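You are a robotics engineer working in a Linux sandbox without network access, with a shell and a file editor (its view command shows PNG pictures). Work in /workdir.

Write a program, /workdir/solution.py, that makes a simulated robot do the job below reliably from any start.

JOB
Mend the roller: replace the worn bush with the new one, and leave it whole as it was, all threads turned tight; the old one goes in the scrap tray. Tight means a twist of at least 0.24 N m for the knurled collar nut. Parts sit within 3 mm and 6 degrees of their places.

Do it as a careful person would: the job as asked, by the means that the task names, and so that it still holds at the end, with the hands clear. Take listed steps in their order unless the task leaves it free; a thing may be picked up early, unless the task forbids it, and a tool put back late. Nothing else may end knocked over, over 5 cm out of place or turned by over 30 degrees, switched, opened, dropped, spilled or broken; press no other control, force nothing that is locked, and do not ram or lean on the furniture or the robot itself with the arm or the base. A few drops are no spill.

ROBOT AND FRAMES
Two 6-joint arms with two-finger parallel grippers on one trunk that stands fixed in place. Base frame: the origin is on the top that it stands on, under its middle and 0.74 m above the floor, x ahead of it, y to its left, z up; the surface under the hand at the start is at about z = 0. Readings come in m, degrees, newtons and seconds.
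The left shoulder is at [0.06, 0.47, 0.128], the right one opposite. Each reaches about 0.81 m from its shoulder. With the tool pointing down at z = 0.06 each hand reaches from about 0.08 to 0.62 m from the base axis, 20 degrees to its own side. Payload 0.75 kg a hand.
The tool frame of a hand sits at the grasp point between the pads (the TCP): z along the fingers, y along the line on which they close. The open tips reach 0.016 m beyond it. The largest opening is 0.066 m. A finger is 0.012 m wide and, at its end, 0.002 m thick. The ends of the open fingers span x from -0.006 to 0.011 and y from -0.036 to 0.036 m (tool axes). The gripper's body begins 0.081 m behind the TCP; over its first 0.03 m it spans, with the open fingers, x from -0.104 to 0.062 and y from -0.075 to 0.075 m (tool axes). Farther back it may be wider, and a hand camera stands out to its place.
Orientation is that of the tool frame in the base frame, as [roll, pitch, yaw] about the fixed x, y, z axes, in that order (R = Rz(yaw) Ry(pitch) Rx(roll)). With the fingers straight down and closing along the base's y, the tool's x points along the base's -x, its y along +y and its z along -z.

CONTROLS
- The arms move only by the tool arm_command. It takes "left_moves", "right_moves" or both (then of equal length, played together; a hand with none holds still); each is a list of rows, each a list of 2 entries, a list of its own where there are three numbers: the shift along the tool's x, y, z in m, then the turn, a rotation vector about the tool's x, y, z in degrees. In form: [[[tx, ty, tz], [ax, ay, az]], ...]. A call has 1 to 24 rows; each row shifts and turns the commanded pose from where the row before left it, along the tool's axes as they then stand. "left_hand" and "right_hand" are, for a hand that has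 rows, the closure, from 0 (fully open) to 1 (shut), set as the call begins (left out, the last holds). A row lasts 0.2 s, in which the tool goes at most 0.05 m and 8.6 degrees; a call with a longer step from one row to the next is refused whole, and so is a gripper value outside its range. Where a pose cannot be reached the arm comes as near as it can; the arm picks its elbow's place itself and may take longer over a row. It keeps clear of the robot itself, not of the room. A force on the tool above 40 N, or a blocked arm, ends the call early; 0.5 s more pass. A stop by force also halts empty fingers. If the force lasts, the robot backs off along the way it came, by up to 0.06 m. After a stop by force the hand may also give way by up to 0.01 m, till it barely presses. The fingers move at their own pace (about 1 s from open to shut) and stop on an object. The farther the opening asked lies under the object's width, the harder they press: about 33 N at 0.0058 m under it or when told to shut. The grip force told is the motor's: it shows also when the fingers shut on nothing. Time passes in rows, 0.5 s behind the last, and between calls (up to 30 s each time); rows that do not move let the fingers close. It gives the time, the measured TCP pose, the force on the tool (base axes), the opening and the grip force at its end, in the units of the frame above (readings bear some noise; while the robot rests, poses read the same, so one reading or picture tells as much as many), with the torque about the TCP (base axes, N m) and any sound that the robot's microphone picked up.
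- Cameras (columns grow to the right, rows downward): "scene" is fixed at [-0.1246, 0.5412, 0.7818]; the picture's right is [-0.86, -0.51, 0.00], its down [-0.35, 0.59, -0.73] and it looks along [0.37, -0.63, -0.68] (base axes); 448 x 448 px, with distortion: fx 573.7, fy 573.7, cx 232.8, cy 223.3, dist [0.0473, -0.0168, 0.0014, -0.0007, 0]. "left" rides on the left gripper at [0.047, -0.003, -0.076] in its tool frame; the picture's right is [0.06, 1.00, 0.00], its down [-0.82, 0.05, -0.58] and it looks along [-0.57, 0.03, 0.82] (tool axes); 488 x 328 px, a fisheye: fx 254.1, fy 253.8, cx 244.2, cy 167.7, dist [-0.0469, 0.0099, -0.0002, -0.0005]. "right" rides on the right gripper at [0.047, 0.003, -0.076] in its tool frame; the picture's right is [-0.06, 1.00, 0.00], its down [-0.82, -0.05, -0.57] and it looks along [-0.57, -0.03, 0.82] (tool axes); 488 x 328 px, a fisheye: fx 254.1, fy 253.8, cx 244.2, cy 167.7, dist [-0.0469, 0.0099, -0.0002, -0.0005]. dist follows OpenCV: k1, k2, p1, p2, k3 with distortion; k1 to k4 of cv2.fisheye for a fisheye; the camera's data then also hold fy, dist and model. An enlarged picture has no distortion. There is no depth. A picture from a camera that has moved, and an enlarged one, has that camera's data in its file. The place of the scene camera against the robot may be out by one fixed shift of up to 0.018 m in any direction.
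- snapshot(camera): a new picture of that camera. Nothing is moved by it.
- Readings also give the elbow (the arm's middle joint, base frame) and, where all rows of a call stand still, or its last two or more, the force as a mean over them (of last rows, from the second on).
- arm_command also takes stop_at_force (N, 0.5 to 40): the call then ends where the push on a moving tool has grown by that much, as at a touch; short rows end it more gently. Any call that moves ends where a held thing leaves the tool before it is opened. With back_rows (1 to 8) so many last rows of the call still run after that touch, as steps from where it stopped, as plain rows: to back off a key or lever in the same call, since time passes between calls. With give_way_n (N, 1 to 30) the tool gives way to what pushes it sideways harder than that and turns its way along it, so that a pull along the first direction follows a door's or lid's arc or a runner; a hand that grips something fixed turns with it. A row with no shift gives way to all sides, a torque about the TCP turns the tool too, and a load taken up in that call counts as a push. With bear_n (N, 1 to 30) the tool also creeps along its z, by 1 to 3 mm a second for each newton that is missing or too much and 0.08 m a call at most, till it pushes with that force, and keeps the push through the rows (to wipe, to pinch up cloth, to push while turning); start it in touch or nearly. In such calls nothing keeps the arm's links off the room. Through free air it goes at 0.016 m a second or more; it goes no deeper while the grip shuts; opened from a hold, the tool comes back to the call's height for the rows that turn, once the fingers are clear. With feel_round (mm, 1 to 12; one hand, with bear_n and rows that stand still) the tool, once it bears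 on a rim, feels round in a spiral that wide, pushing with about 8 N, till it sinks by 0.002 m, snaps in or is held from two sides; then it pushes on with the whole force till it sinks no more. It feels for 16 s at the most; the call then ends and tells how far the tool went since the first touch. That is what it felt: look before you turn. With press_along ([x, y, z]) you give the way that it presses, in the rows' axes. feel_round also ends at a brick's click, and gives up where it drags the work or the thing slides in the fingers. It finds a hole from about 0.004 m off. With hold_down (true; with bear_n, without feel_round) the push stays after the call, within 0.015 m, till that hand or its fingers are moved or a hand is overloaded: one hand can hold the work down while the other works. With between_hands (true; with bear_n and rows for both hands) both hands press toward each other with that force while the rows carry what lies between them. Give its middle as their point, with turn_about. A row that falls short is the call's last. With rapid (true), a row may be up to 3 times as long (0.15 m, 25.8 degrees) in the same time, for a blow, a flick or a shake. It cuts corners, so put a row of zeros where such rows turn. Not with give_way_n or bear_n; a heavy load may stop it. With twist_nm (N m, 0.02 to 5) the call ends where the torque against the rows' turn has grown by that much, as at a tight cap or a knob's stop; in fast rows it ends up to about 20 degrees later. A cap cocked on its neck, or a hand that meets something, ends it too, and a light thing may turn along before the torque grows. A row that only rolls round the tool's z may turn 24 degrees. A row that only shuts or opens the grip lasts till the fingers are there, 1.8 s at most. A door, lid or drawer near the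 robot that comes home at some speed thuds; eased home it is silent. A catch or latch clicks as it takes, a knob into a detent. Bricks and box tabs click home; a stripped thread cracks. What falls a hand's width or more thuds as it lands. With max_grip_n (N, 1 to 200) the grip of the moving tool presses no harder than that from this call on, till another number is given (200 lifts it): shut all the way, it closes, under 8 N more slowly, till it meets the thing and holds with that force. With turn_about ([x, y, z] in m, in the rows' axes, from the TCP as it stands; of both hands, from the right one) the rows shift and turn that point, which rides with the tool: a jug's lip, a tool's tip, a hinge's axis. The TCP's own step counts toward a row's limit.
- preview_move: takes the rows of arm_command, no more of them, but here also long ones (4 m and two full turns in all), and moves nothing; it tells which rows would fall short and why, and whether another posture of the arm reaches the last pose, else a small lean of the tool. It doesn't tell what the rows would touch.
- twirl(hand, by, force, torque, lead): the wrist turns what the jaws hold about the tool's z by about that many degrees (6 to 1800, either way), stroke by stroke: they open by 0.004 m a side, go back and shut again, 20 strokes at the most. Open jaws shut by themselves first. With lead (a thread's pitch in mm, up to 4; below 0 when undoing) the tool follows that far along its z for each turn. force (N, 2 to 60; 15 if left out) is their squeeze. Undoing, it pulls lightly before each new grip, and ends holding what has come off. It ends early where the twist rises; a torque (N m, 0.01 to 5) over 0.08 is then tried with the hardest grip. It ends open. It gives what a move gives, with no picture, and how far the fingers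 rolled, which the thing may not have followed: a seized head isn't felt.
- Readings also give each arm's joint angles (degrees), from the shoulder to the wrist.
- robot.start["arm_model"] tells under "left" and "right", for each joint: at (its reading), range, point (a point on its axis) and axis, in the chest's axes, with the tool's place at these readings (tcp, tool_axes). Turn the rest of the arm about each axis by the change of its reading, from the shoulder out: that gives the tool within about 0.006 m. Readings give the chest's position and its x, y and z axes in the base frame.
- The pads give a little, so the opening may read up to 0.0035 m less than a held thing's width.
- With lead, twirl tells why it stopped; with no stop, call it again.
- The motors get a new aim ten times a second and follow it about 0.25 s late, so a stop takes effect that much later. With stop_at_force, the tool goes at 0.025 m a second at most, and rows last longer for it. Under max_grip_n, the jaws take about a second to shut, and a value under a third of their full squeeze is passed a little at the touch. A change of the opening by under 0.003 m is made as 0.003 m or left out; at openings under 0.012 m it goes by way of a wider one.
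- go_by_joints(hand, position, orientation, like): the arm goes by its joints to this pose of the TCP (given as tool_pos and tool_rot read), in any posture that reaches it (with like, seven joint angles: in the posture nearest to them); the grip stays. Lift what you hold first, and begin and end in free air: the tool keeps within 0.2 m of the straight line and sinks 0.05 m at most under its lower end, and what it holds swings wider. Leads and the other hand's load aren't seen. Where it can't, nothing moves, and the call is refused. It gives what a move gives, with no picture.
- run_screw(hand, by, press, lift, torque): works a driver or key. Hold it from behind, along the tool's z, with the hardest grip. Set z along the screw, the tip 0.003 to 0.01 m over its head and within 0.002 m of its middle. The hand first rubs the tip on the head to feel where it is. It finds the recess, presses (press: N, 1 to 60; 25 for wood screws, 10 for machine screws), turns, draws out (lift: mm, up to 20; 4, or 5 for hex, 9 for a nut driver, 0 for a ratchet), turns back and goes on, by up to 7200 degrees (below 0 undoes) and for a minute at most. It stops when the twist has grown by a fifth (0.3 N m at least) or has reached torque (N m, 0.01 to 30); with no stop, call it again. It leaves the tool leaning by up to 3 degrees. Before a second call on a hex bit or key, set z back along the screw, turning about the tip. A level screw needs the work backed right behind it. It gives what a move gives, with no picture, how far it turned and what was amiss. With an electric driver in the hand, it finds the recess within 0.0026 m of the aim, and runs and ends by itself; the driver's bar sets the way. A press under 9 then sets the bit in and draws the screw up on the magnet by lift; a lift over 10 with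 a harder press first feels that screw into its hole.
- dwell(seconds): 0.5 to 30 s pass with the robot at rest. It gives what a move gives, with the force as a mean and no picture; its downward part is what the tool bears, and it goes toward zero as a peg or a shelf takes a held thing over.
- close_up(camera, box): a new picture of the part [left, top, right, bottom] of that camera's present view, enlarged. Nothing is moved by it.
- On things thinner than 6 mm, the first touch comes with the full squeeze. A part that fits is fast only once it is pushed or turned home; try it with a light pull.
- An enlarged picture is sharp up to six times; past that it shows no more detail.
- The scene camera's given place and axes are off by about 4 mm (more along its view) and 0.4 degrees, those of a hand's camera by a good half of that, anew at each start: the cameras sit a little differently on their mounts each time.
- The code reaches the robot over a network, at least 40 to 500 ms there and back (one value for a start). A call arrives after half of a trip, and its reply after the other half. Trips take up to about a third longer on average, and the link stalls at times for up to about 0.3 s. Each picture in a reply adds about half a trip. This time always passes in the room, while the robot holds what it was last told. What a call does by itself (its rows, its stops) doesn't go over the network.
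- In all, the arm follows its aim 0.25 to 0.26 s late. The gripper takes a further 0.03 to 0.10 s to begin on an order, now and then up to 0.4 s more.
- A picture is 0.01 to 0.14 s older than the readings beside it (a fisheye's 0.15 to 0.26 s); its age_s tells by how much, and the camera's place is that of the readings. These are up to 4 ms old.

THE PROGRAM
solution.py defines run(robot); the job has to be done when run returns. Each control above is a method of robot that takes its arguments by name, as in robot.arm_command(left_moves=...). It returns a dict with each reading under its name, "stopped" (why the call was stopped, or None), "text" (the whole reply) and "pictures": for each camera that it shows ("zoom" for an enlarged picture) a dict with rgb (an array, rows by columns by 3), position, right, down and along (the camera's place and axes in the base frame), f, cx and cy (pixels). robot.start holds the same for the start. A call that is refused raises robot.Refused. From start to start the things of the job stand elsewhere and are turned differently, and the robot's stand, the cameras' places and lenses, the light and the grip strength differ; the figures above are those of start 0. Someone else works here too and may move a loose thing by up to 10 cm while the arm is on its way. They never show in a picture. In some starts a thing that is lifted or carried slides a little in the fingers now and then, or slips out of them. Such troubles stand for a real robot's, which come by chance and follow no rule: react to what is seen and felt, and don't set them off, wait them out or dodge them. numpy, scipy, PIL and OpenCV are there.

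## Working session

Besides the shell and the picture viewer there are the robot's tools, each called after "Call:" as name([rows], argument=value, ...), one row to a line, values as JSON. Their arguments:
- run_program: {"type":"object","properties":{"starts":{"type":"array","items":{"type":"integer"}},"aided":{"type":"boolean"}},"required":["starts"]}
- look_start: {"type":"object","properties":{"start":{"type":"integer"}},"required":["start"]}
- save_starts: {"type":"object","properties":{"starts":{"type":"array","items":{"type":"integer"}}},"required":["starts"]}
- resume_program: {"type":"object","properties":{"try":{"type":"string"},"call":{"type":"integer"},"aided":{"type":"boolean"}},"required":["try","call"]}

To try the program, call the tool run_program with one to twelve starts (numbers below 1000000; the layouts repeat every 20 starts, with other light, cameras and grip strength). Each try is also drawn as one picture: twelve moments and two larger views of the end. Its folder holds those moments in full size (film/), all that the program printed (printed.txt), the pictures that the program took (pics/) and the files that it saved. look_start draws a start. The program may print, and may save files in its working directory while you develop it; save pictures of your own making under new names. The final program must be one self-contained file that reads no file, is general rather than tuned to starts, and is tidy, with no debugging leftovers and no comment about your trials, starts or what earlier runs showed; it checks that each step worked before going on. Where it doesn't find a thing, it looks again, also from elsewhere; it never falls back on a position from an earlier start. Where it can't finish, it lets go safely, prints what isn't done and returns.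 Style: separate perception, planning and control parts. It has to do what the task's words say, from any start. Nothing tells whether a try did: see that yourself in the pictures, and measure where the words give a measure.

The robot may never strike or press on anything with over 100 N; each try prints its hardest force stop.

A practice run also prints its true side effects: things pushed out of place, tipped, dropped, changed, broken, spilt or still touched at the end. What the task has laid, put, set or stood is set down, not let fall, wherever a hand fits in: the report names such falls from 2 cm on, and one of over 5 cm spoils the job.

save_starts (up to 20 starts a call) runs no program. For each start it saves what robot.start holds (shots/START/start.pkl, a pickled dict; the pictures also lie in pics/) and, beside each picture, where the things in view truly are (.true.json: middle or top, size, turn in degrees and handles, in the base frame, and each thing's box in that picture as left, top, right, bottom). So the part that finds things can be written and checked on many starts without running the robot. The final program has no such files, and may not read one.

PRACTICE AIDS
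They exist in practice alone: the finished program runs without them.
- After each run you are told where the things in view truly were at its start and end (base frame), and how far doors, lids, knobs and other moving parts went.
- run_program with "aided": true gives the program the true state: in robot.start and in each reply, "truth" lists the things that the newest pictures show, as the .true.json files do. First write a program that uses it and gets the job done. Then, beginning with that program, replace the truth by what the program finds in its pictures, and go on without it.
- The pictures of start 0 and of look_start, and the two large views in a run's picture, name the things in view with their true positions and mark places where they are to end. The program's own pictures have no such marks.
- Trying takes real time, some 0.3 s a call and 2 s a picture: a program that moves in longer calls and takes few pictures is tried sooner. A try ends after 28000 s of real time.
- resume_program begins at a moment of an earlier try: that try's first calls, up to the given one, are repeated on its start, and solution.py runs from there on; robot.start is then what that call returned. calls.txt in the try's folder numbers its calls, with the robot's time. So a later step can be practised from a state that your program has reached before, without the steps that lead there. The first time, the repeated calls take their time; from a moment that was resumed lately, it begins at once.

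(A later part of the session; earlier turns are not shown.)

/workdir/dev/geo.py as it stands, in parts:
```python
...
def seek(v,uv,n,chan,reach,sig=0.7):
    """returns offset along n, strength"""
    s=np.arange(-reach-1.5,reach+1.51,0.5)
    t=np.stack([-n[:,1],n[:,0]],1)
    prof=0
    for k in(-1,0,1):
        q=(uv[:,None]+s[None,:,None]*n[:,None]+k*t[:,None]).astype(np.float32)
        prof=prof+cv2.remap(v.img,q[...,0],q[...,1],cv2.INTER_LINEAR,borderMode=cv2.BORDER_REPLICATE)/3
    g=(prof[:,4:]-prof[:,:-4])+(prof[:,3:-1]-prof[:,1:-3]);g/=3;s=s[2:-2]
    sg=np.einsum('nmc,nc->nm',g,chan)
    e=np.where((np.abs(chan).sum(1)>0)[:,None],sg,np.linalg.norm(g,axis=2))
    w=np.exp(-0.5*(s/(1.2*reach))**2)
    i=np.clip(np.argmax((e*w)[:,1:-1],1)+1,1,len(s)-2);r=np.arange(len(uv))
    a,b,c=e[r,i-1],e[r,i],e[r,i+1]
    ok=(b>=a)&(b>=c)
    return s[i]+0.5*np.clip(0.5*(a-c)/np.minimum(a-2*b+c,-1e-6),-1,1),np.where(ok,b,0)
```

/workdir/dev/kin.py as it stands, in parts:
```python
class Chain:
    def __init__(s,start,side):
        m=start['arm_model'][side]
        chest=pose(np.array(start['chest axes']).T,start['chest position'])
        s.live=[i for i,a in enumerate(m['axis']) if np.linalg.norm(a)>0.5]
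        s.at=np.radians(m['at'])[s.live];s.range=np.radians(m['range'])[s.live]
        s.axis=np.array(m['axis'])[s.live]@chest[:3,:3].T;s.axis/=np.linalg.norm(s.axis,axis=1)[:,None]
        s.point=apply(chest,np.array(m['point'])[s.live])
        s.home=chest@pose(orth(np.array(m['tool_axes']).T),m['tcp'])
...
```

View /workdir/dev/a.png

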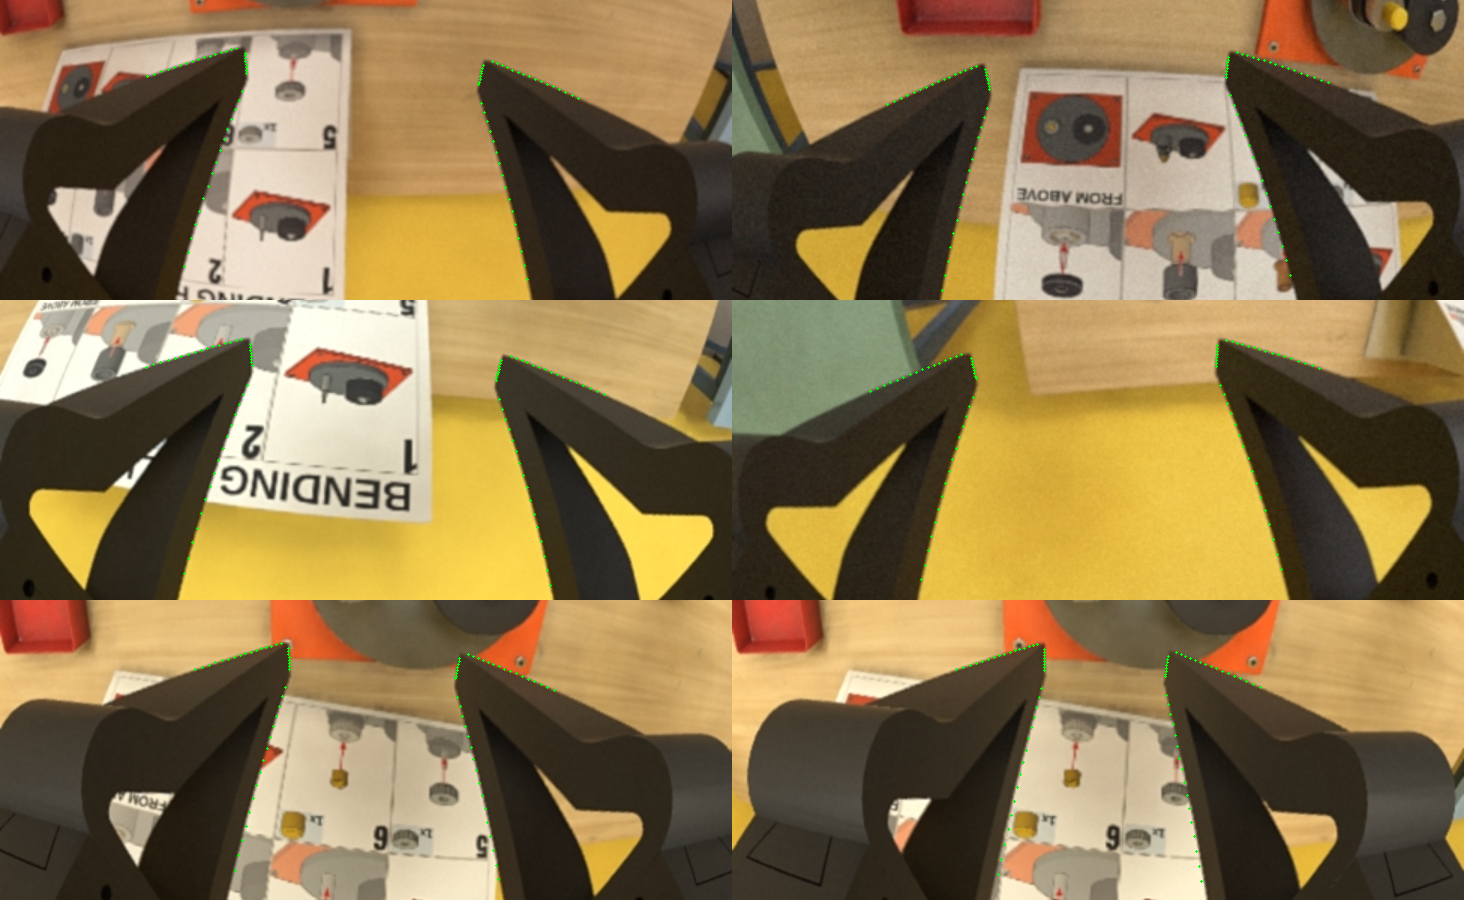

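```bash
mkdir -p /workdir/src; cd /workdir; cat > src/a_base.py <<'E'
"""Mend the bending roller: take its stack apart, swap the bush and build it up again.

The file has four parts: known shapes, perception, planning and control; the job's steps come last.
Lengths are in metres and angles in radians; poses are 4 x 4 matrices in the robot's base frame.
"""
from collections import namedtuple

import cv2
import numpy as np
from scipy.spatial.transform import Rotation

DEG = np.pi / 180
UP = np.array([0.0, 0.0, 1.0])


class Trouble(Exception):
    """A step did not work out."""


def pose(R=None, p=None):
    T = np.eye(4)
    if R is not None:
        T[:3, :3] = R
    if p is not None:
        T[:3, 3] = p
    return T


def inv(T):
    return pose(T[:3, :3].T, -T[:3, :3].T @ T[:3, 3])


def apply(T, points):
    return np.asarray(points, float) @ T[:3, :3].T + T[:3, 3]


def turn(vector):
    return cv2.Rodrigues(np.asarray(vector, float))[0]


def turn_vector(R):
    return Rotation.from_matrix(R).as_rotvec()


def unit(v):
    v = np.asarray(v, float)
    return v / np.maximum(np.linalg.norm(v, axis=-1, keepdims=True), 1e-12)


def from_axes(axes):
    u, _, vt = np.linalg.svd(np.array(axes, float).T)
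    return u @ vt


def nudged(T, x):
    """T shifted by x[:3] and turned about its own origin by x[3:6], both in the parent's axes."""
    return pose(turn(x[3:6]) @ T[:3, :3], T[:3, 3] + x[:3])


def gap(A, B):
    """The nudge that takes pose A to pose B."""
    return np.r_[B[:3, 3] - A[:3, 3], turn_vector(B[:3, :3] @ A[:3, :3].T)]


def wrap(angle):
    return (angle + np.pi) % (2 * np.pi) - np.pi


def facing(yaw):
    """Tool axes with the fingers straight down and the hand camera looking along the heading yaw."""
    return turn(UP * yaw) @ np.diag([-1.0, 1.0, -1.0])


def heading(T):
    return np.arctan2(T[1, 1], T[0, 1]) - np.pi / 2


def robust_fit(misfit, x, scale, prior=0, rounds=3):
    """Gauss-Newton with Cauchy weights; the last `prior` residuals keep their full weight."""
    x = np.array(x, float)
    for _ in range(rounds):
        r = misfit(x)
        J = np.array([(misfit(x + 1e-6 * e) - r) / 1e-6 for e in np.eye(len(x))]).T
        step = np.zeros(len(x))
        for _ in range(4):
            w = 1 / np.sqrt(1 + ((r + J @ step) / scale) ** 2)
            w[len(r) - prior:] = 1
            step = -np.linalg.lstsq(J * w[:, None], r * w, rcond=None)[0]
        x += step
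    return x, (J * w[:, None]).T @ (J * w[:, None])

E
cat > src/c_view.py <<'E'

# ---------------------------------------------------------------------------------------------
# Perception
# ---------------------------------------------------------------------------------------------

class View:
    """A picture with its lens and the pose that the robot gives for its camera."""

    def __init__(self, picture):
        self.rgb = np.asarray(picture["rgb"], np.float32)
        self.height, self.width = self.rgb.shape[:2]
        self.focal = np.array([picture["f"], picture.get("fy", picture["f"])])
        self.centre = np.array([picture["cx"], picture["cy"]])
        self.dist = np.asarray(picture.get("dist", np.zeros(5)), float)
        self.fisheye = picture.get("model") == "fisheye"
        self.given = pose(from_axes([picture[k] for k in ("right", "down", "along")]), picture["position"])
        self.camera = self.given
        self.clear = np.zeros((self.height, self.width), np.uint8)
        self.clear[2:-2, 2:-2] = 1
        if self.fisheye:
            v, u = np.indices(self.clear.shape)
            self.clear[np.hypot(u - self.centre[0], v - self.centre[1]) > 0.505 * self.width] = 0

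    def project(self, points, camera=None):
        x, y, z = np.moveaxis(apply(inv(self.camera if camera is None else camera), points), -1, 0)
        k = self.dist
        if self.fisheye:
            r = np.maximum(np.hypot(x, y), 1e-9)
            t = np.minimum(np.arctan2(r, z), 1.7)
            g = t * (1 + t**2 * (k[0] + t**2 * (k[1] + t**2 * (k[2] + t**2 * k[3])))) / r
            a, b = x * g, y * g
        else:
            a, b = x / np.maximum(z, 1e-3), y / np.maximum(z, 1e-3)
            r2 = np.minimum(a * a + b * b, 1.5)
            g = 1 + r2 * (k[0] + r2 * (k[1] + r2 * k[4]))
            a, b = (a * g + 2 * k[2] * a * b + k[3] * (r2 + 2 * a * a),
                    b * g + k[2] * (r2 + 2 * b * b) + 2 * k[3] * a * b)
        return np.stack([a, b], -1) * self.focal + self.centre

    def shows(self, pixels):
        u, v = np.moveaxis(np.round(np.clip(pixels, 0, [self.width - 1, self.height - 1])).astype(int), -1, 0)
        return self.clear[v, u] > 0

    def sample(self, pixels, layer=None):
        flat = np.clip(pixels, -9, 9999).reshape(-1, 2).astype(np.float32)
        pad = -len(flat) % 512
        grid = np.vstack([flat, np.zeros((pad, 2), np.float32)]).reshape(-1, 512, 2)
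        image = self.rgb if layer is None else layer
        out = cv2.remap(image, grid, None, cv2.INTER_LINEAR, borderMode=cv2.BORDER_REPLICATE)
        return out.reshape((-1,) + image.shape[2:])[:len(flat)].reshape(pixels.shape[:-1] + image.shape[2:])

    def outline(self, corners, camera=None):
        """The picture's polygon round a convex body."""
        t = np.linspace(0, 1, 7)[:, None, None, None]
        dense = (corners[:, None] * t + corners[None] * (1 - t)).reshape(-1, 3)
        return cv2.convexHull(np.round(self.project(dense, camera)).astype(np.int32))

    def hide(self, corners, camera=None):
        cv2.fillConvexPoly(self.clear, self.outline(corners, camera), 0)

    def hide_fingers(self, mount, opening):
        for side in (1, -1):
            self.hide((FINGER_HULL + [0, opening / 2, 0]) * [1, side, 1], mount)


# Points on a model's edges: place, direction along the edge, the way out of the body across it,
# and the colour change expected on going out (zeros: any change).
Edges = namedtuple("Edges", "points along outward change")


def join(*sets):
    return Edges(*(np.concatenate(column) for column in zip(*sets)))


def pick(edges, chosen):
    return Edges(*(column[chosen] for column in edges))


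def ring(centre, radius, count, change):
    angle = np.arange(count) * 2 * np.pi / count
    out = np.c_[np.cos(angle), np.sin(angle), np.zeros(count)]
    return Edges(centre + radius * out, np.cross(UP, out), out, np.tile(np.asarray(change, float), (count, 1)))


def line(a, b, outward, count, change, span=(0.03, 0.97)):
    a, b = np.asarray(a, float), np.asarray(b, float)
    t = np.linspace(*span, count)[:, None]
    return Edges(a + (b - a) * t, *(np.tile(np.asarray(v, float), (count, 1)) for v in (unit(b - a), outward, change)))


def behind(eye, points, cylinders):
    """Which points are hidden from the eye by upright cylinders (x, y, radius, low, high)."""
    d = points - eye
    a = np.maximum(d[:, 0] ** 2 + d[:, 1] ** 2, 1e-12)
    dz = np.where(np.abs(d[:, 2]) < 1e-9, 1e-9, d[:, 2])
    hidden = np.zeros(len(points), bool)
    for x, y, radius, low, high in cylinders:
        off = eye[:2] - (x, y)
        b = d[:, :2] @ off
        square = b * b - a * (off @ off - radius**2)
        root = np.sqrt(np.maximum(square, 0))
        ends = np.sort([(low - eye[2]) / dz, (high - eye[2]) / dz], axis=0)
        first = np.maximum(np.maximum((-b - root) / a, ends[0]), 0)
        hidden |= (square > 0) & (first < np.minimum(np.minimum((-b + root) / a, ends[1]), 0.995))
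    return hidden


def edge_normals(view, edges, camera):
    pixels = view.project(edges.points, camera)
    along = view.project(edges.points + 1e-4 * edges.along, camera) - pixels
    normal = unit(np.c_[along[:, 1], -along[:, 0]])
    out = view.project(edges.points + 1e-4 * edges.outward, camera) - pixels
    return pixels, normal * np.where(np.sum(normal * out, 1) < 0, -1, 1)[:, None]


def edge_profiles(view, pixels, normal, change, reach):
    """How strongly the picture changes, in the expected way, at offsets along each normal."""
    offsets = np.arange(-reach - 1.5, reach + 1.51, 0.5)
    across = pixels[:, None] + offsets[None, :, None] * normal[:, None]
    sideways = normal[:, None, ::-1] * [-1, 1]
    colour = sum(view.sample(across + k * sideways) for k in (-1, 0, 1)) / 3
    slope = (colour[:, 4:] - colour[:, :-4] + colour[:, 3:-1] - colour[:, 1:-3]) / 3
    signed = np.einsum("nmc,nc->nm", slope, change)
    return offsets[2:-2], np.where(change.any(1)[:, None], signed, np.linalg.norm(slope, axis=2))


def seek_edges(view, edges, camera, reach, least=7.0):
    """For each model point, the nearest strong edge across it: which were found, where, and their normals."""
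    pixels, normal = edge_normals(view, edges, camera)
    offsets, strength = edge_profiles(view, pixels, normal, edges.change, reach)
    best = np.argmax((strength * np.exp(-0.5 * (offsets / (1.2 * reach)) ** 2))[:, 1:-1], 1) + 1
    before, peak, after = (strength[np.arange(len(best)), best + k] for k in (-1, 0, 1))
    shift = offsets[best] + 0.5 * np.clip(0.5 * (before - after) / np.minimum(before - 2 * peak + after, -1e-6), -1, 1)
    found = (peak >= np.maximum(before, after)) & (peak > least)
    return found, (pixels + shift[:, None] * normal)[found], normal[found]


Fit = namedtuple("Fit", "x share count weight")


def fit_edges(view, edges_for, camera_at, spread, reaches, x=None, masked=True, least=7.0):
    """Fit the parameters x of camera_at(x), the camera's pose in a model's frame, to the model's edges.

    spread is how far each parameter may be expected to lie from zero. The fit's share tells how many of
    the visible model points lie on an edge of the picture, its weight how well x is pinned down.
    """
    spread = np.asarray(spread, float)
    x = np.zeros(len(spread)) if x is None else x
    for reach in reaches:
        camera = camera_at(x)
        edges = edges_for(camera[:3, 3])
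        if masked:
            edges = pick(edges, view.shows(view.project(edges.points, camera)))
        if len(edges.points) < 8:
            return Fit(x, 0.0, 0, np.diag(spread**-2.0))
        found, pixels, normal = seek_edges(view, edges, camera, reach, least)
        points, scale = edges.points[found], max(0.4, reach / 5)

        def misfit(y):
            return np.r_[np.sum((view.project(points, camera_at(y)) - pixels) * normal, 1), 2 * scale * y / spread]

        x, weight = robust_fit(misfit, x, scale, prior=len(x), rounds=2)
    good = int(np.sum(np.abs(misfit(x)[:len(points)]) < 0.8))
    return Fit(x, good / len(edges.points), good, weight / (2 * scale) ** 2)


def fit_mount(view, given, opening):
    """The hand camera's true pose in its tool frame, from where the fingers show in its picture."""
    tip, heel, back, inner = FINGER_CORNERS + [0, opening / 2, 0]
    sets = []
    for side in (1, -1):
        flip = np.array([1, side, 1])
        sets += [line(tip * flip, back * flip, [1, 0, 1], 16, BRIGHTER, (0.08, 0.8)),
                 line(tip * flip, heel * flip, [0, -side, 0], 8, BRIGHTER, (0.2, 0.8)),
                 line(heel * flip, inner * flip, [0, -side, 0], 16, BRIGHTER, (0.08, 0.95))]
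    edges = join(*sets)
    spread = [0.0025] * 3 + [0.2 * DEG] * 3
    fit = fit_edges(view, lambda eye: edges, lambda x: nudged(given, x), spread, (16, 12, 8, 5, 3, 2), masked=False)
    return nudged(given, fit.x), fit.share


def colour_ratios(rgb):
    """log(R/G), log(G/B) and log brightness."""
    logs = np.log(np.asarray(rgb, np.float32) + 6)
    return np.stack([logs[..., 0] - logs[..., 1], logs[..., 1] - logs[..., 2], logs[..., :2].mean(-1)], -1)


def tints(view):
    """The picture's colour ratios against those of the wooden top, which takes out light and colour cast."""
    ratios = colour_ratios(cv2.GaussianBlur(view.rgb, (0, 0), 0.8))
    red, yellow, light = np.moveaxis(ratios, -1, 0)
    woody = (view.clear > 0) & (red > 0.06) & (red < 0.42) & (yellow > 0.2) & (yellow < 0.75) & (light > 4.5)
    return ratios - (np.median(ratios[woody], 0) if woody.sum() > 300 else np.float32([0.2, 0.42, 5.2]))


def is_orange(tint):
    red, yellow, light = np.moveaxis(tint, -1, 0)
    return (red > 0.3) & (red < 1.15) & (yellow + 0.42 > 0.35 * (red + 0.2)) & (yellow < 0.2 + 0.75 * red) & (light > -1.2)


def roller_solids(stack):
    solids = [(0, DISC_Y, DISC_RADIUS - 0.001, 0, DISC_RIM - 0.001), (0, DIE_Y, DIE_RADIUS - 0.001, 0, DIE_RIM - 0.001)]
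    return solids + [(0, 0, radius, 0, top) for radius, top in stack]


def roller_edges(eye, stack):
    """The roller's outlines that can be seen from the eye, in the roller's frame."""
    corners = [(PLATE_HALF, PLATE_Y[0]), (PLATE_HALF, PLATE_Y[1]), (-PLATE_HALF, PLATE_Y[1]), (-PLATE_HALF, PLATE_Y[0])]
    sets = []
    for a, b, out in zip(corners, corners[1:] + corners[:1], ([1, 0, 0], [0, 1, 0], [-1, 0, 0], [0, -1, 0])):
        z = PLATE_RIM if np.dot(out[:2], eye[:2] - a) < 0 else PLATE_FOOT
        sets.append(line([*a, z], [*b, z], out, 45, LESS_RED))
    for rim in (ring([0, DISC_Y, DISC_RIM], DISC_RADIUS, 140, WARMER), ring([0, DIE_Y, DIE_RIM], DIE_RADIUS, 70, BRIGHTER)):
        sets.append(pick(rim, np.sum(rim.outward * (eye - rim.points), 1) < 0))
    edges = join(*sets)
    return pick(edges, ~behind(eye, edges.points, roller_solids(stack)))


def search_plate(view):
    """The roller's rough pose from the orange of its plate, and how well that matches (1 at best)."""
    cell, half = 0.005, 36
    x, y = np.meshgrid(np.arange(-0.35, 0.75, cell), np.arange(-0.6, 0.7, cell), indexing="ij")
    pixels = view.project(np.stack([x, y, np.full_like(x, 0.02)], -1))
    orange = view.sample(pixels, is_orange(tints(view)).astype(np.float32)) * view.shows(pixels)
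    u, v = np.meshgrid(*[np.arange(-half, half + 1) * cell] * 2, indexing="ij")
    best = (-1.0, None)
    for yaw in np.arange(-90, 90, 6) * DEG:
        a, b = np.cos(yaw) * u + np.sin(yaw) * v, np.cos(yaw) * v - np.sin(yaw) * u
        outside = np.maximum(np.abs(a) - PLATE_HALF, np.abs(b) - (PLATE_Y[1] - DISC_Y))
        painted = (outside < 0) & (np.hypot(a, b) > DISC_RADIUS)
        pattern = np.where(painted, 1.0, np.where(outside < 0.025, -0.7, 0.0)) / painted.sum()
        score = cv2.filter2D(orange.astype(np.float32), -1, pattern.astype(np.float32), borderType=cv2.BORDER_CONSTANT)
        at = np.unravel_index(np.argmax(score), score.shape)
        if score[at] > best[0]:
            best = (float(score[at]), pose(turn(UP * yaw), [x[at], y[at], 0]))
    score, middle = best
    return [middle @ pose(turn(UP * flip)) @ pose(p=[0, -DISC_Y, 0]) for flip in (0, np.pi)], score


def fit_roller(view, roller, stack, spread, reaches):
    """The camera's pose in the roller's frame, starting from where the view now has it."""
    start = inv(roller) @ view.camera
    fit = fit_edges(view, lambda eye: roller_edges(eye, stack), lambda x: nudged(start, x), spread, reaches)
    return nudged(start, fit.x), fit

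E
cat > src/b_shapes.py <<'E'

# ---------------------------------------------------------------------------------------------
# Known shapes
# ---------------------------------------------------------------------------------------------

# The roller, in a frame on the table under its pin, with y toward the big bending die.
PLATE_HALF, PLATE_Y, PLATE_RIM, PLATE_FOOT = 0.0998, (-0.0698, 0.1798), 0.0104, 0.001
DISC_Y, DISC_RADIUS, DISC_RIM = 0.0549, 0.0934, 0.0334
DIE_Y, DIE_RADIUS, DIE_RIM = 0.0948, 0.0432, 0.0725

# A finger in the tool frame, y counted from its inner face: a hull round it, and the ends of its outline's
# straight stretches (tip, heel of the tip, a point up its back, a point up its inner edge).
FINGER_HULL = np.array([[11, -1, 18], [-3, -1, 18], [11, 3, 18], [21, 0, -35], [21, 45, -35], [22, 60, -60],
                        [-30, 2, -80], [20, -1, -80], [-30, 60, -80]]) / 1000
FINGER_CORNERS = np.array([[8.9, 0.2, 16.2], [-1.5, 0.2, 16.2], [15.5, 18.2, -20], [-19.7, 4.7, -40]]) / 1000

# Colour changes across an edge, as weights on red, green and blue.
ANY, BRIGHTER, LESS_RED, WARMER = (0, 0, 0), (0.5, 0.5, 0), (-1, 1, 0), (1, 0, -1)

E
cat > dev/t4.py <<'E'
import sys,time,json,pickle;sys.path.insert(0,'dev')
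exec(open('src/a_base.py').read()+open('src/b_shapes.py').read()+open('src/c_view.py').read())
np.set_printoptions(suppress=True,precision=3,linewidth=200)
for i in range(20):
    s=pickle.load(open(f'shots/{i}/start.pkl','rb'))
    tr=[t for t in json.load(open(f'shots/{i}/pics/000_scene.true.json'))['things'] if t['name']=='steel sleeve'][0]['centre']
    v=View(s['pictures']['scene']);t=time.time();Ts,sc=search_plate(v)
    out=[]
    for T in Ts:
        c,f=fit_roller(v,T,[(.025,.08),(.018,.105)],[.02]*3+[1*DEG,1*DEG,5*DEG],(8,5,3,2));W=v.camera@inv(c)
        out.append((round(f.share,2),f.count,W[:3,3]-[*tr[:2],0],round(np.degrees(turn_vector(W[:3,:3])[2]),1)))
    print(i,round(sc,2),Ts[0][:2,3]-tr[:2],out,round(time.time()-t,2))
E
python3 dev/t4.py
```

```text
0 0.38 [0.01 0.  ] [(0.58, 142, array([ 0.019, -0.006, -0.01 ]), np.float64(0.0)), (0.54, 132, array([ 0.019,  0.104, -0.01 ]), np.float64(-179.9))] 0.18
1 0.85 [-0.005 -0.005] [(0.91, 275, array([ 0.   , -0.002, -0.02 ]), np.float64(0.6)), (0.82, 247, array([-0.001,  0.108, -0.02 ]), np.float64(-179.4))] 0.17
2 0.48 [-0.01 -0.02] [(0.64, 149, array([ 0.016,  0.013, -0.022]), np.float64(-0.5)), (0.53, 130, array([ 0.017,  0.123, -0.022]), np.float64(179.4))] 0.17
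3 0.5 [-0.011  0.01 ] [(0.77, 168, array([ 0.008, -0.004, -0.015]), np.float64(-0.2)), (0.59, 123, array([ 0.008,  0.107, -0.015]), np.float64(179.5))] 0.17
4 0.84 [-0.01  -0.005] [(0.9, 266, array([-0.   , -0.002, -0.016]), np.float64(0.4)), (0.82, 243, array([-0.001,  0.108, -0.016]), np.float64(-179.6))] 0.17
5 0.84 [-0.005 -0.01 ] [(0.89, 251, array([ 0.003, -0.002, -0.022]), np.float64(0.4)), (0.79, 224, array([ 0.003,  0.108, -0.023]), np.float64(-179.6))] 0.17
6 0.71 [-0.005 -0.005] [(0.7, 202, array([ 0.005, -0.006, -0.015]), np.float64(-0.1)), (0.59, 171, array([ 0.004,  0.103, -0.014]), np.float64(179.9))] 0.17
7 0.72 [-0.005  0.005] [(0.79, 228, array([ 0.   ,  0.002, -0.014]), np.float64(-0.0)), (0.7, 200, array([ 0.   ,  0.112, -0.014]), np.float64(180.0))] 0.16
8 0.44 [0. 0.] [(0.62, 174, array([ 0.004, -0.006, -0.006]), np.float64(-0.1)), (0.55, 151, array([ 0.004,  0.104, -0.007]), np.float64(180.0))] 0.17
9 0.82 [ 0.    -0.005] [(0.9, 259, array([ 0.008, -0.001, -0.016]), np.float64(0.0)), (0.81, 232, array([ 0.008,  0.109, -0.016]), np.float64(-180.0))] 0.17
10 0.49 [-0.025 -0.025] [(0.77, 167, array([ 0.002,  0.01 , -0.018]), np.float64(-0.1)), (0.58, 141, array([ 0.002,  0.119, -0.017]), np.float64(179.9))] 0.16
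11 0.8 [-0.02  0.  ] [(0.78, 233, array([-0.012,  0.002, -0.018]), np.float64(0.1)), (0.66, 196, array([-0.012,  0.112, -0.019]), np.float64(-179.9))] 0.17
12 0.9 [-0.01   0.005] [(0.87, 262, array([-0.004,  0.006, -0.014]), np.float64(0.1)), (0.77, 232, array([-0.004,  0.116, -0.015]), np.float64(-179.9))] 0.17
13 0.65 [-0.015  0.   ] [(0.87, 225, array([ 0.004, -0.011, -0.016]), np.float64(0.1)), (0.76, 198, array([ 0.003,  0.1  , -0.015]), np.float64(-179.8))] 0.18
14 0.56 [ 0.   -0.01] [(0.86, 192, array([ 0.003, -0.011, -0.009]), np.float64(0.4)), (0.69, 156, array([ 0.003,  0.097, -0.011]), np.float64(-179.6))] 0.17
15 0.49 [-0.015 -0.005] [(0.78, 181, array([ 0.01 ,  0.021, -0.018]), np.float64(-0.3)), (0.59, 144, array([ 0.01 ,  0.131, -0.017]), np.float64(179.7))] 0.17
16 0.86 [0.005 0.005] [(0.89, 268, array([ 0.008,  0.004, -0.013]), np.float64(-0.3)), (0.78, 232, array([ 0.009,  0.114, -0.012]), np.float64(179.7))] 0.17
17 0.78 [ 0.    -0.015] [(0.79, 242, array([ 0.002, -0.013, -0.004]), np.float64(-0.1)), (0.68, 208, array([ 0.002,  0.097, -0.005]), np.float64(179.9))] 0.17
18 0.83 [-0.01  0.  ] [(0.88, 250, array([ 0.001,  0.001, -0.017]), np.float64(-0.2)), (0.78, 220, array([ 0.001,  0.111, -0.017]), np.float64(179.8))] 0.17
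19 0.85 [ 0.    -0.005] [(0.9, 267, array([ 0.006, -0.003, -0.012]), np.float64(-0.4)), (0.83, 245, array([ 0.006,  0.107, -0.012]), np.float64(179.6))] 0.17
```

```bash
cd /workdir; cat > src/e_arm.py <<'E'

# ---------------------------------------------------------------------------------------------
# Control
# ---------------------------------------------------------------------------------------------

class Chain:
    """An arm's kinematics."""

    def __init__(self, start, side):
        model = start["arm_model"][side]
        chest = pose(from_axes(start["chest axes"]), start["chest position"])
        self.live = [i for i, axis in enumerate(model["axis"]) if np.linalg.norm(axis) > 0.5]
        self.at = np.radians(model["at"])[self.live]
        self.limits = np.radians(model["range"])[self.live]
        self.axes = unit(np.array(model["axis"])[self.live] @ chest[:3, :3].T)
        self.points = apply(chest, np.array(model["point"])[self.live])
        self.tool_at = chest @ pose(from_axes(model["tool_axes"]), model["tcp"])

    def frames(self, q):
        """The tool's pose and each joint's axis and point at the joint angles q."""
        T, axes, points = np.eye(4), [], []
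        for axis, point, angle in zip(self.axes, self.points, q - self.at):
            axes.append(T[:3, :3] @ axis)
            points.append(apply(T, point))
            R = turn(axis * angle)
            T = T @ pose(R, point - R @ point)
        return T @ self.tool_at, np.array(axes), np.array(points)

    def tool(self, q):
        return self.frames(q)[0]

    def joints(self, T, q):
        """The joint angles near q that put the tool at T, or as near to it as they can."""
        for _ in range(40):
            now, axes, points = self.frames(q)
            miss = gap(now, T)
            if np.abs(miss).max() < 1e-6:
                break
            J = np.c_[np.cross(axes, now[:3, 3] - points), axes].T
            step = np.linalg.solve(J.T @ J + 1e-5 * np.eye(6), J.T @ miss)
            q = q + step * min(1.0, 0.4 / max(np.abs(step).max(), 1e-9))
        return q


STILL=[[0,0,0],[0,0,0]]
def tool_of(r,h): return pose(Rotation.from_euler('xyz',r[h+'_tool_rot'],degrees=True).as_matrix(),r[h+'_tool_pos'])
class Arm:
    def __init__(s,robot,side):
        s.robot=robot;s.side=side;s.chain=Chain(robot.start,side)
        s.band=np.radians([0.2,0.75,0.42,0.22,0.28,0.22]);s.lag=np.zeros(6)
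        s.take(robot.start)
        s.given=GIVEN[side]
    def take(s,r):
        s.reply=r;s.read=tool_of(r,s.side)
        qm=np.radians(r[s.side+'_joint angles'])[s.chain.live]
        s.q=s.chain.joints(s.read,qm);s.opening=r[s.side+'_opening'];s.force=np.array(r[s.side+'_wrist_force'])
    def call(s,rows,grip=None,**kw):
        kw[s.side+'_moves']=rows
        if grip is not None: kw[s.side+'_hand']=grip
        r=s.robot.arm_command(**kw);s.take(r);return r
    def rows(s,qs):
        C=s.chain.tool(s.q+s.lag);out=[]
        for q in qs:
            T=s.chain.tool(q);D=inv(C)@T;out.append([D[:3,3].tolist(),np.degrees(turn_vector(D[:3,:3])).tolist()]);C=T
        return out
    def go(s,T,step=0.03,hold=2,**kw):
        d=T[:3,3]-s.read[:3,3];w=turn_vector(s.read[:3,:3].T@T[:3,:3])
        n=int(max(1,np.ceil(np.linalg.norm(d)/step),np.ceil(np.degrees(np.linalg.norm(w))/6)))
        if n>20:
            s.go(pose(s.read[:3,:3]@turn(w/2),s.read[:3,3]+d/2),step,**kw);return s.go(T,step,hold,**kw)
        qs=[];q=s.q;lag=s.lag
        for i in range(1,n+1):
            q2=s.chain.joints(pose(s.read[:3,:3]@turn(w*i/n),s.read[:3,3]+d*i/n),q)
            mv=np.abs(q2-q)>np.radians(0.04)
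            lag=np.where(mv,np.sign(q2-q)*s.band,lag);q=q2;qs.append(q+lag)
        end=lag
        qs+=[qs[-1]]*hold+[q]
        r=s.call(s.rows(qs),**kw)
        s.lag=np.clip(np.clip(q+end-s.q,-s.band,s.band)-end,-s.band,s.band)
        return r
GIVEN={'left':pose(from_axes([[0.0598,0.9982,0],[-0.8165,0.0489,-0.5752],[-0.5742,0.0344,0.818]]),[0.047,-0.003,-0.075]),
 'right':pose(from_axes([[-0.0598,0.9982,0],[-0.8165,-0.0489,-0.5752],[-0.5742,-0.0344,0.818]]),[0.047,0.0028,-0.0764])}
E
cat > dev/x3.py <<'E'
import pickle
def run(robot):
    np.set_printoptions(suppress=True,precision=2,linewidth=200)
    L=Arm(robot,'left');Rr=Arm(robot,'right');log=[]
    v=View(robot.start['pictures']['scene']);Ts,sc=search_plate(v);pin=Ts[0][:3,3]
    for a in (L,Rr): a.go(pose(facing(0),[*a.read[:2,3],0.33]))
    Rr.go(pose(facing(0),[0.25,-0.4,0.33]))
    def shot(a,p,yaw,fromhigh=False):
        T=pose(facing(yaw*DEG),p);a.go(T)
        pic=robot.snapshot(camera=a.side)['pictures'][a.side];log.append(dict(side=a.side,pic=pic,r=a.reply,cmd=T));print(a.side,p,yaw,gap(a.read,T)[:3]*1000,a.reply['stopped'])
    L.go(pose(facing(0),pin+[-0.02,0.05,0.33]))
    for d,yaw in [([-0.02,0.05,0.26],0),([0,0,0.2],0),([0,0,0.2],-70),([0,0,0.2],-140),([0,0,0.2],40),([0,0,0.16],0),([-0.1,0.1,0.16],0),([-0.15,0.15,0.1],0),([-0.15,0.15,0.2],0),([0.0,0.15,0.2],-30),([0.02,-0.1,0.2],60),([0.02,-0.13,0.12],60),([0.02,-0.1,0.22],0)]:
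        shot(L,pin+d,yaw)
    L.go(pose(facing(0),[0.2,0.35,0.3]))
    Rr.go(pose(facing(0),[pin[0],-0.1,0.3]))
    for p,yaw in [([pin[0],-0.05,0.26],60),([pin[0],-0.05,0.2],90),([pin[0],-0.05,0.12],70),([pin[0],-0.1,0.2],20),([pin[0],-0.2,0.2],70),([pin[0]-0.05,-0.15,0.12],90)]:
        shot(Rr,np.array(p),yaw)
    pickle.dump((robot.start,log),open('log.pkl','wb'))
E
cat src/[abce]_*.py dev/x3.py > solution.py
```

```text
(no output)
```

Call:
run_program(starts=[3,4,5,6])

```text
start 3: the program ran to its end; ended at 268 s after 211 calls; force stops 0; side effects: none; picture: runs/008_start3/film.png
truly, at the start (base frame, m): new bush middle [0.321, -0.043, 0.022], turned 41.0 degrees; steel sleeve middle [0.24, 0.1, 0.058], turned -90.0 degrees; thrust collar middle [0.24, 0.1, 0.084], turned -90.0 degrees; knurled collar nut middle [0.24, 0.1, 0.097], turned -90.0 degrees; grease nipple cap middle [0.24, 0.1, 0.113], turned -90.0 degrees; scrap tray top [0.222, -0.172, 0.004], turned 178.0 degrees; scrap tray middle [0.222, -0.172, 0.018], turned 178.0 degrees; roller leaflet middle [0.508, 0.067, 0.133], turned -91.0 degrees
truly, at the end (base frame, m): new bush middle [0.321, -0.043, 0.022], turned 41.0 degrees; steel sleeve middle [0.24, 0.1, 0.058], turned -90.0 degrees; thrust collar middle [0.24, 0.1, 0.084], turned -90.0 degrees; knurled collar nut middle [0.24, 0.1, 0.097], turned -90.0 degrees; grease nipple cap middle [0.24, 0.1, 0.113], turned -90.0 degrees; scrap tray top [0.222, -0.172, 0.004], turned 178.0 degrees; scrap tray middle [0.222, -0.172, 0.018], turned 178.0 degrees; roller leaflet middle [0.508, 0.067, 0.133], turned -91.0 degrees
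left [0.21 0.16 0.26] 0 [-0.94 -0.6  -0.7 ] None
left [0.23 0.11 0.2 ] 0 [ 1.06 -0.4  -2.6 ] None
left [0.23 0.11 0.2 ] -70 [ 0.06  0.9  -2.7 ] None
left [0.23 0.11 0.2 ] -140 [-0.44  0.7  -2.1 ] None
left [0.23 0.11 0.2 ] 40 [ 0.86  2.5  -1.9 ] None
left [0.23 0.11 0.16] 0 [  1.76   3.1  -41.9 ] None
left [0.13 0.21 0.16] 0 [-98.14 103.1  -41.9 ] None
left [0.08 0.26 0.1 ] 0 [-145.44  153.9   -99.7 ] None
left [0.08 0.26 0.2 ] 0 [-142.94  153.7     2.  ] None
left [0.23 0.26 0.2 ] -30 [112.76  94.1    4.7 ] None
left [0.25 0.01 0.2 ] 60 [ 132.86 -156.1     4.8 ] None
left [ 0.25 -0.02  0.12] 60 [ 132.46 -185.    -75.4 ] None
left [0.25 0.01 0.22] 0 [ 132.96 -154.9    24.4 ] None
right [ 0.23 -0.05  0.26] 60 [ 2.56 -1.4  -0.4 ] None
right [ 0.23 -0.05  0.2 ] 90 [-1.14  0.6   7.3 ] None
right [ 0.23 -0.05  0.12] 70 [ 0.36  0.1  -3.7 ] None
right [ 0.23 -0.1   0.2 ] 20 [-0.64 -1.3   2.9 ] None
right [ 0.23 -0.2   0.2 ] 70 [-0.14  1.2  -1.3 ] None
right [ 0.18 -0.15  0.12] 90 [ 1.46 -1.1  -4.7 ] None

start 4: the program ran to its end; ended at 149 s after 164 calls; force stops 0; side effects: none; picture: runs/008_start4/film.png
truly, at the start (base frame, m): new bush middle [0.207, 0.016, 0.022], turned -170.0 degrees; steel sleeve middle [0.19, 0.15, 0.058], turned -90.0 degrees; thrust collar middle [0.19, 0.15, 0.084], turned -90.0 degrees; knurled collar nut middle [0.19, 0.15, 0.097], turned -90.0 degrees; grease nipple cap middle [0.19, 0.15, 0.113], turned -90.0 degrees; scrap tray top [0.21, -0.2, 0.004], turned -93.0 degrees; roller leaflet middle [0.423, 0.083, 0.133], turned -100.0 degrees; scrap tray middle [0.21, -0.2, 0.018], turned -93.0 degrees
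truly, at the end (base frame, m): new bush middle [0.207, 0.016, 0.022], turned -170.0 degrees; steel sleeve middle [0.19, 0.15, 0.058], turned -90.0 degrees; thrust collar middle [0.19, 0.15, 0.084], turned -90.0 degrees; knurled collar nut middle [0.19, 0.15, 0.097], turned -90.0 degrees; grease nipple cap middle [0.19, 0.15, 0.113], turned -90.0 degrees; scrap tray top [0.21, -0.2, 0.004], turned -93.0 degrees; scrap tray middle [0.21, -0.2, 0.018], turned -93.0 degrees; roller leaflet middle [0.423, 0.083, 0.133], turned -100.0 degrees
left [0.16 0.2  0.26] 0 [-0.6  0.6  1.4] None
left [0.18 0.15 0.2 ] 0 [ 0.1 -0.9 -1.4] None
left [0.18 0.15 0.2 ] -70 [-1.1  0.4 -0.7] None
left [0.18 0.15 0.2 ] -140 [-0.6  0.4 -0.6] None
left [0.18 0.15 0.2 ] 40 [ 0.7  0.2 -0.7] None
left [0.18 0.15 0.16] 0 [  2.    0.7 -40.6] None
left [0.08 0.25 0.16] 0 [-96.  101.6 -40.5] None
left [0.03 0.3  0.1 ] 0 [-144.1  151.6 -100.2] None
left [0.03 0.3  0.2 ] 0 [-142.4  150.5    2.9] None
left [0.18 0.3  0.2 ] -30 [ 88.3 101.7   2.2] None
left [0.2  0.05 0.2 ] 60 [ 109.3 -148.4    2.2] None
left [0.2  0.02 0.12] 60 [ 109.4 -178.3  -77.7] None
left [0.2  0.05 0.22] 0 [ 109.4 -148.3   22.2] None
right [ 0.18 -0.05  0.26] 60 [-0.3 -3.   4.4] None
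right [ 0.18 -0.05  0.2 ] 90 [-0.9 -1.5  7.8] None
right [ 0.18 -0.05  0.12] 70 [ 0.5  0.8 -4. ] None
right [ 0.18 -0.1   0.2 ] 20 [ 0.4 -0.8  1.2] None
right [ 0.18 -0.2   0.2 ] 70 [-1.8 -0.2 -1.7] None
right [ 0.13 -0.15  0.12] 90 [ 0.2 -0.9 -0.4] None

start 5: the program ran to its end; ended at 92 s after 45 calls; force stops 0; side effects: none; picture: runs/008_start5/film.png
truly, at the start (base frame, m): new bush middle [0.141, 0.07, 0.022], turned 142.0 degrees; steel sleeve middle [0.29, 0.15, 0.058], turned -90.0 degrees; thrust collar middle [0.29, 0.15, 0.084], turned -90.0 degrees; knurled collar nut middle [0.29, 0.15, 0.097], turned -90.0 degrees; grease nipple cap middle [0.29, 0.15, 0.113], turned -90.0 degrees; scrap tray top [0.31, -0.2, 0.004], turned -93.0 degrees; scrap tray middle [0.31, -0.2, 0.018], turned -93.0 degrees; roller leaflet middle [0.526, 0.053, 0.133], turned -90.0 degrees
truly, at the end (base frame, m): new bush middle [0.141, 0.07, 0.022], turned 142.0 degrees; steel sleeve middle [0.29, 0.15, 0.058], turned -90.0 degrees; thrust collar middle [0.29, 0.15, 0.084], turned -90.0 degrees; knurled collar nut middle [0.29, 0.15, 0.097], turned -90.0 degrees; grease nipple cap middle [0.29, 0.15, 0.113], turned -90.0 degrees; scrap tray top [0.31, -0.2, 0.004], turned -93.0 degrees; scrap tray middle [0.31, -0.2, 0.018], turned -93.0 degrees; roller leaflet middle [0.526, 0.053, 0.133], turned -90.0 degrees
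left [0.27 0.19 0.26] 0 [-1.7  1.2  3.5] None
left [0.29 0.14 0.2 ] 0 [ 1.9  0.  -3.1] None
left [0.29 0.14 0.2 ] -70 [-1.5 -0.8  2.6] None
left [0.29 0.14 0.2 ] -140 [-1.3  1.2  1.7] None
left [0.29 0.14 0.2 ] 40 [-0.9  0.8  2.3] None
left [0.29 0.14 0.16] 0 [0.8 0.  3. ] None
left [0.19 0.24 0.16] 0 [ 1.8 -1.2  1.2] None
left [0.14 0.29 0.1 ] 0 [ 0.7 -2.2 -1. ] None
left [0.14 0.29 0.2 ] 0 [ 0.9 -1.1 -2. ] None
left [0.29 0.29 0.2 ] -30 [-0.7 -0.7  0.7] None
left [0.31 0.04 0.2 ] 60 [0.6 1.1 0.2] None
left [0.31 0.01 0.12] 60 [-0.9  1.3  2. ] None
left [0.31 0.04 0.22] 0 [-1.8  1.1 17.8] None
right [ 0.29 -0.05  0.26] 60 [ 2.3 -1.3  1.2] None
right [ 0.29 -0.05  0.2 ] 90 [-1.5 -1.3  9. ] None
right [ 0.29 -0.05  0.12] 70 [ 1.1  1.3 -1.7] None
right [ 0.29 -0.1   0.2 ] 20 [-0.3  1.3  0.5] None
right [ 0.29 -0.2   0.2 ] 70 [ 0.6 -0.4 -1.7] None
right [ 0.24 -0.15  0.12] 90 [-0.3 -0.1 -5.7] None

start 6: the program ran to its end; ended at 266 s after 281 calls; force stops 0; side effects: none; picture: runs/008_start6/film.png
truly, at the start (base frame, m): new bush middle [0.253, -0.179, 0.022], turned -76.0 degrees; steel sleeve middle [0.29, 0.05, 0.058], turned -90.0 degrees; thrust collar middle [0.29, 0.05, 0.084], turned -90.0 degrees; knurled collar nut middle [0.29, 0.05, 0.097], turned -90.0 degrees; grease nipple cap middle [0.29, 0.05, 0.113], turned -90.0 degrees; scrap tray top [0.31, -0.3, 0.004], turned -93.0 degrees; scrap tray middle [0.31, -0.3, 0.018], turned -93.0 degrees; roller leaflet middle [0.513, 0.032, 0.133], turned -101.0 degrees
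truly, at the end (base frame, m): new bush middle [0.253, -0.179, 0.022], turned -76.0 degrees; steel sleeve middle [0.29, 0.05, 0.058], turned -90.0 degrees; thrust collar middle [0.29, 0.05, 0.084], turned -90.0 degrees; knurled collar nut middle [0.29, 0.05, 0.097], turned -90.0 degrees; grease nipple cap middle [0.29, 0.05, 0.113], turned -90.0 degrees; scrap tray top [0.31, -0.3, 0.004], turned -93.0 degrees; scrap tray middle [0.31, -0.3, 0.018], turned -93.0 degrees; roller leaflet middle [0.513, 0.032, 0.133], turned -101.0 degrees
left [0.27 0.1  0.26] 0 [ 0.6  0.  -0.2] None
left [0.29 0.05 0.2 ] 0 [ 0.7 -0.7 -4.6] None
left [0.29 0.05 0.2 ] -70 [ 0.6 -0.7  1.9] None
left [0.29 0.05 0.2 ] -140 [-0.6  0.7  0.6] None
left [0.29 0.05 0.2 ] 40 [-0.3  0.3  0.6] None
left [0.29 0.05 0.16] 0 [ 15.8   8.3 -35. ] None
left [0.19 0.15 0.16] 0 [-82.7 108.7 -34.5] None
left [0.14 0.2  0.1 ] 0 [-131.3  158.5  -92.5] None
left [0.14 0.2  0.2 ] 0 [-130.8  157.9    7.4] None
left [0.29 0.2  0.2 ] -30 [136.2  87.4  17.7] None
left [ 0.31 -0.05  0.2 ] 60 [ 156.2 -162.8   17.7] None
left [ 0.31 -0.08  0.12] 60 [ 156.6 -191.8  -62.5] None
left [ 0.31 -0.05  0.22] 0 [ 156.2 -161.7   37.2] None
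right [ 0.29 -0.05  0.26] 60 [ 1.9 -3.8  4.2] None
right [ 0.29 -0.05  0.2 ] 90 [-2.8 -1.4 10.6] None
right [ 0.29 -0.05  0.12] 70 [ 1.6  0.  -2.3] None
right [ 0.29 -0.1   0.2 ] 20 [-1.9  0.2  0.4] None
right [ 0.29 -0.2   0.2 ] 70 [ 0.4  1.6 -0.5] None
right [ 0.24 -0.15  0.12] 90 [ 0.1  2.3 -2.5] None
```

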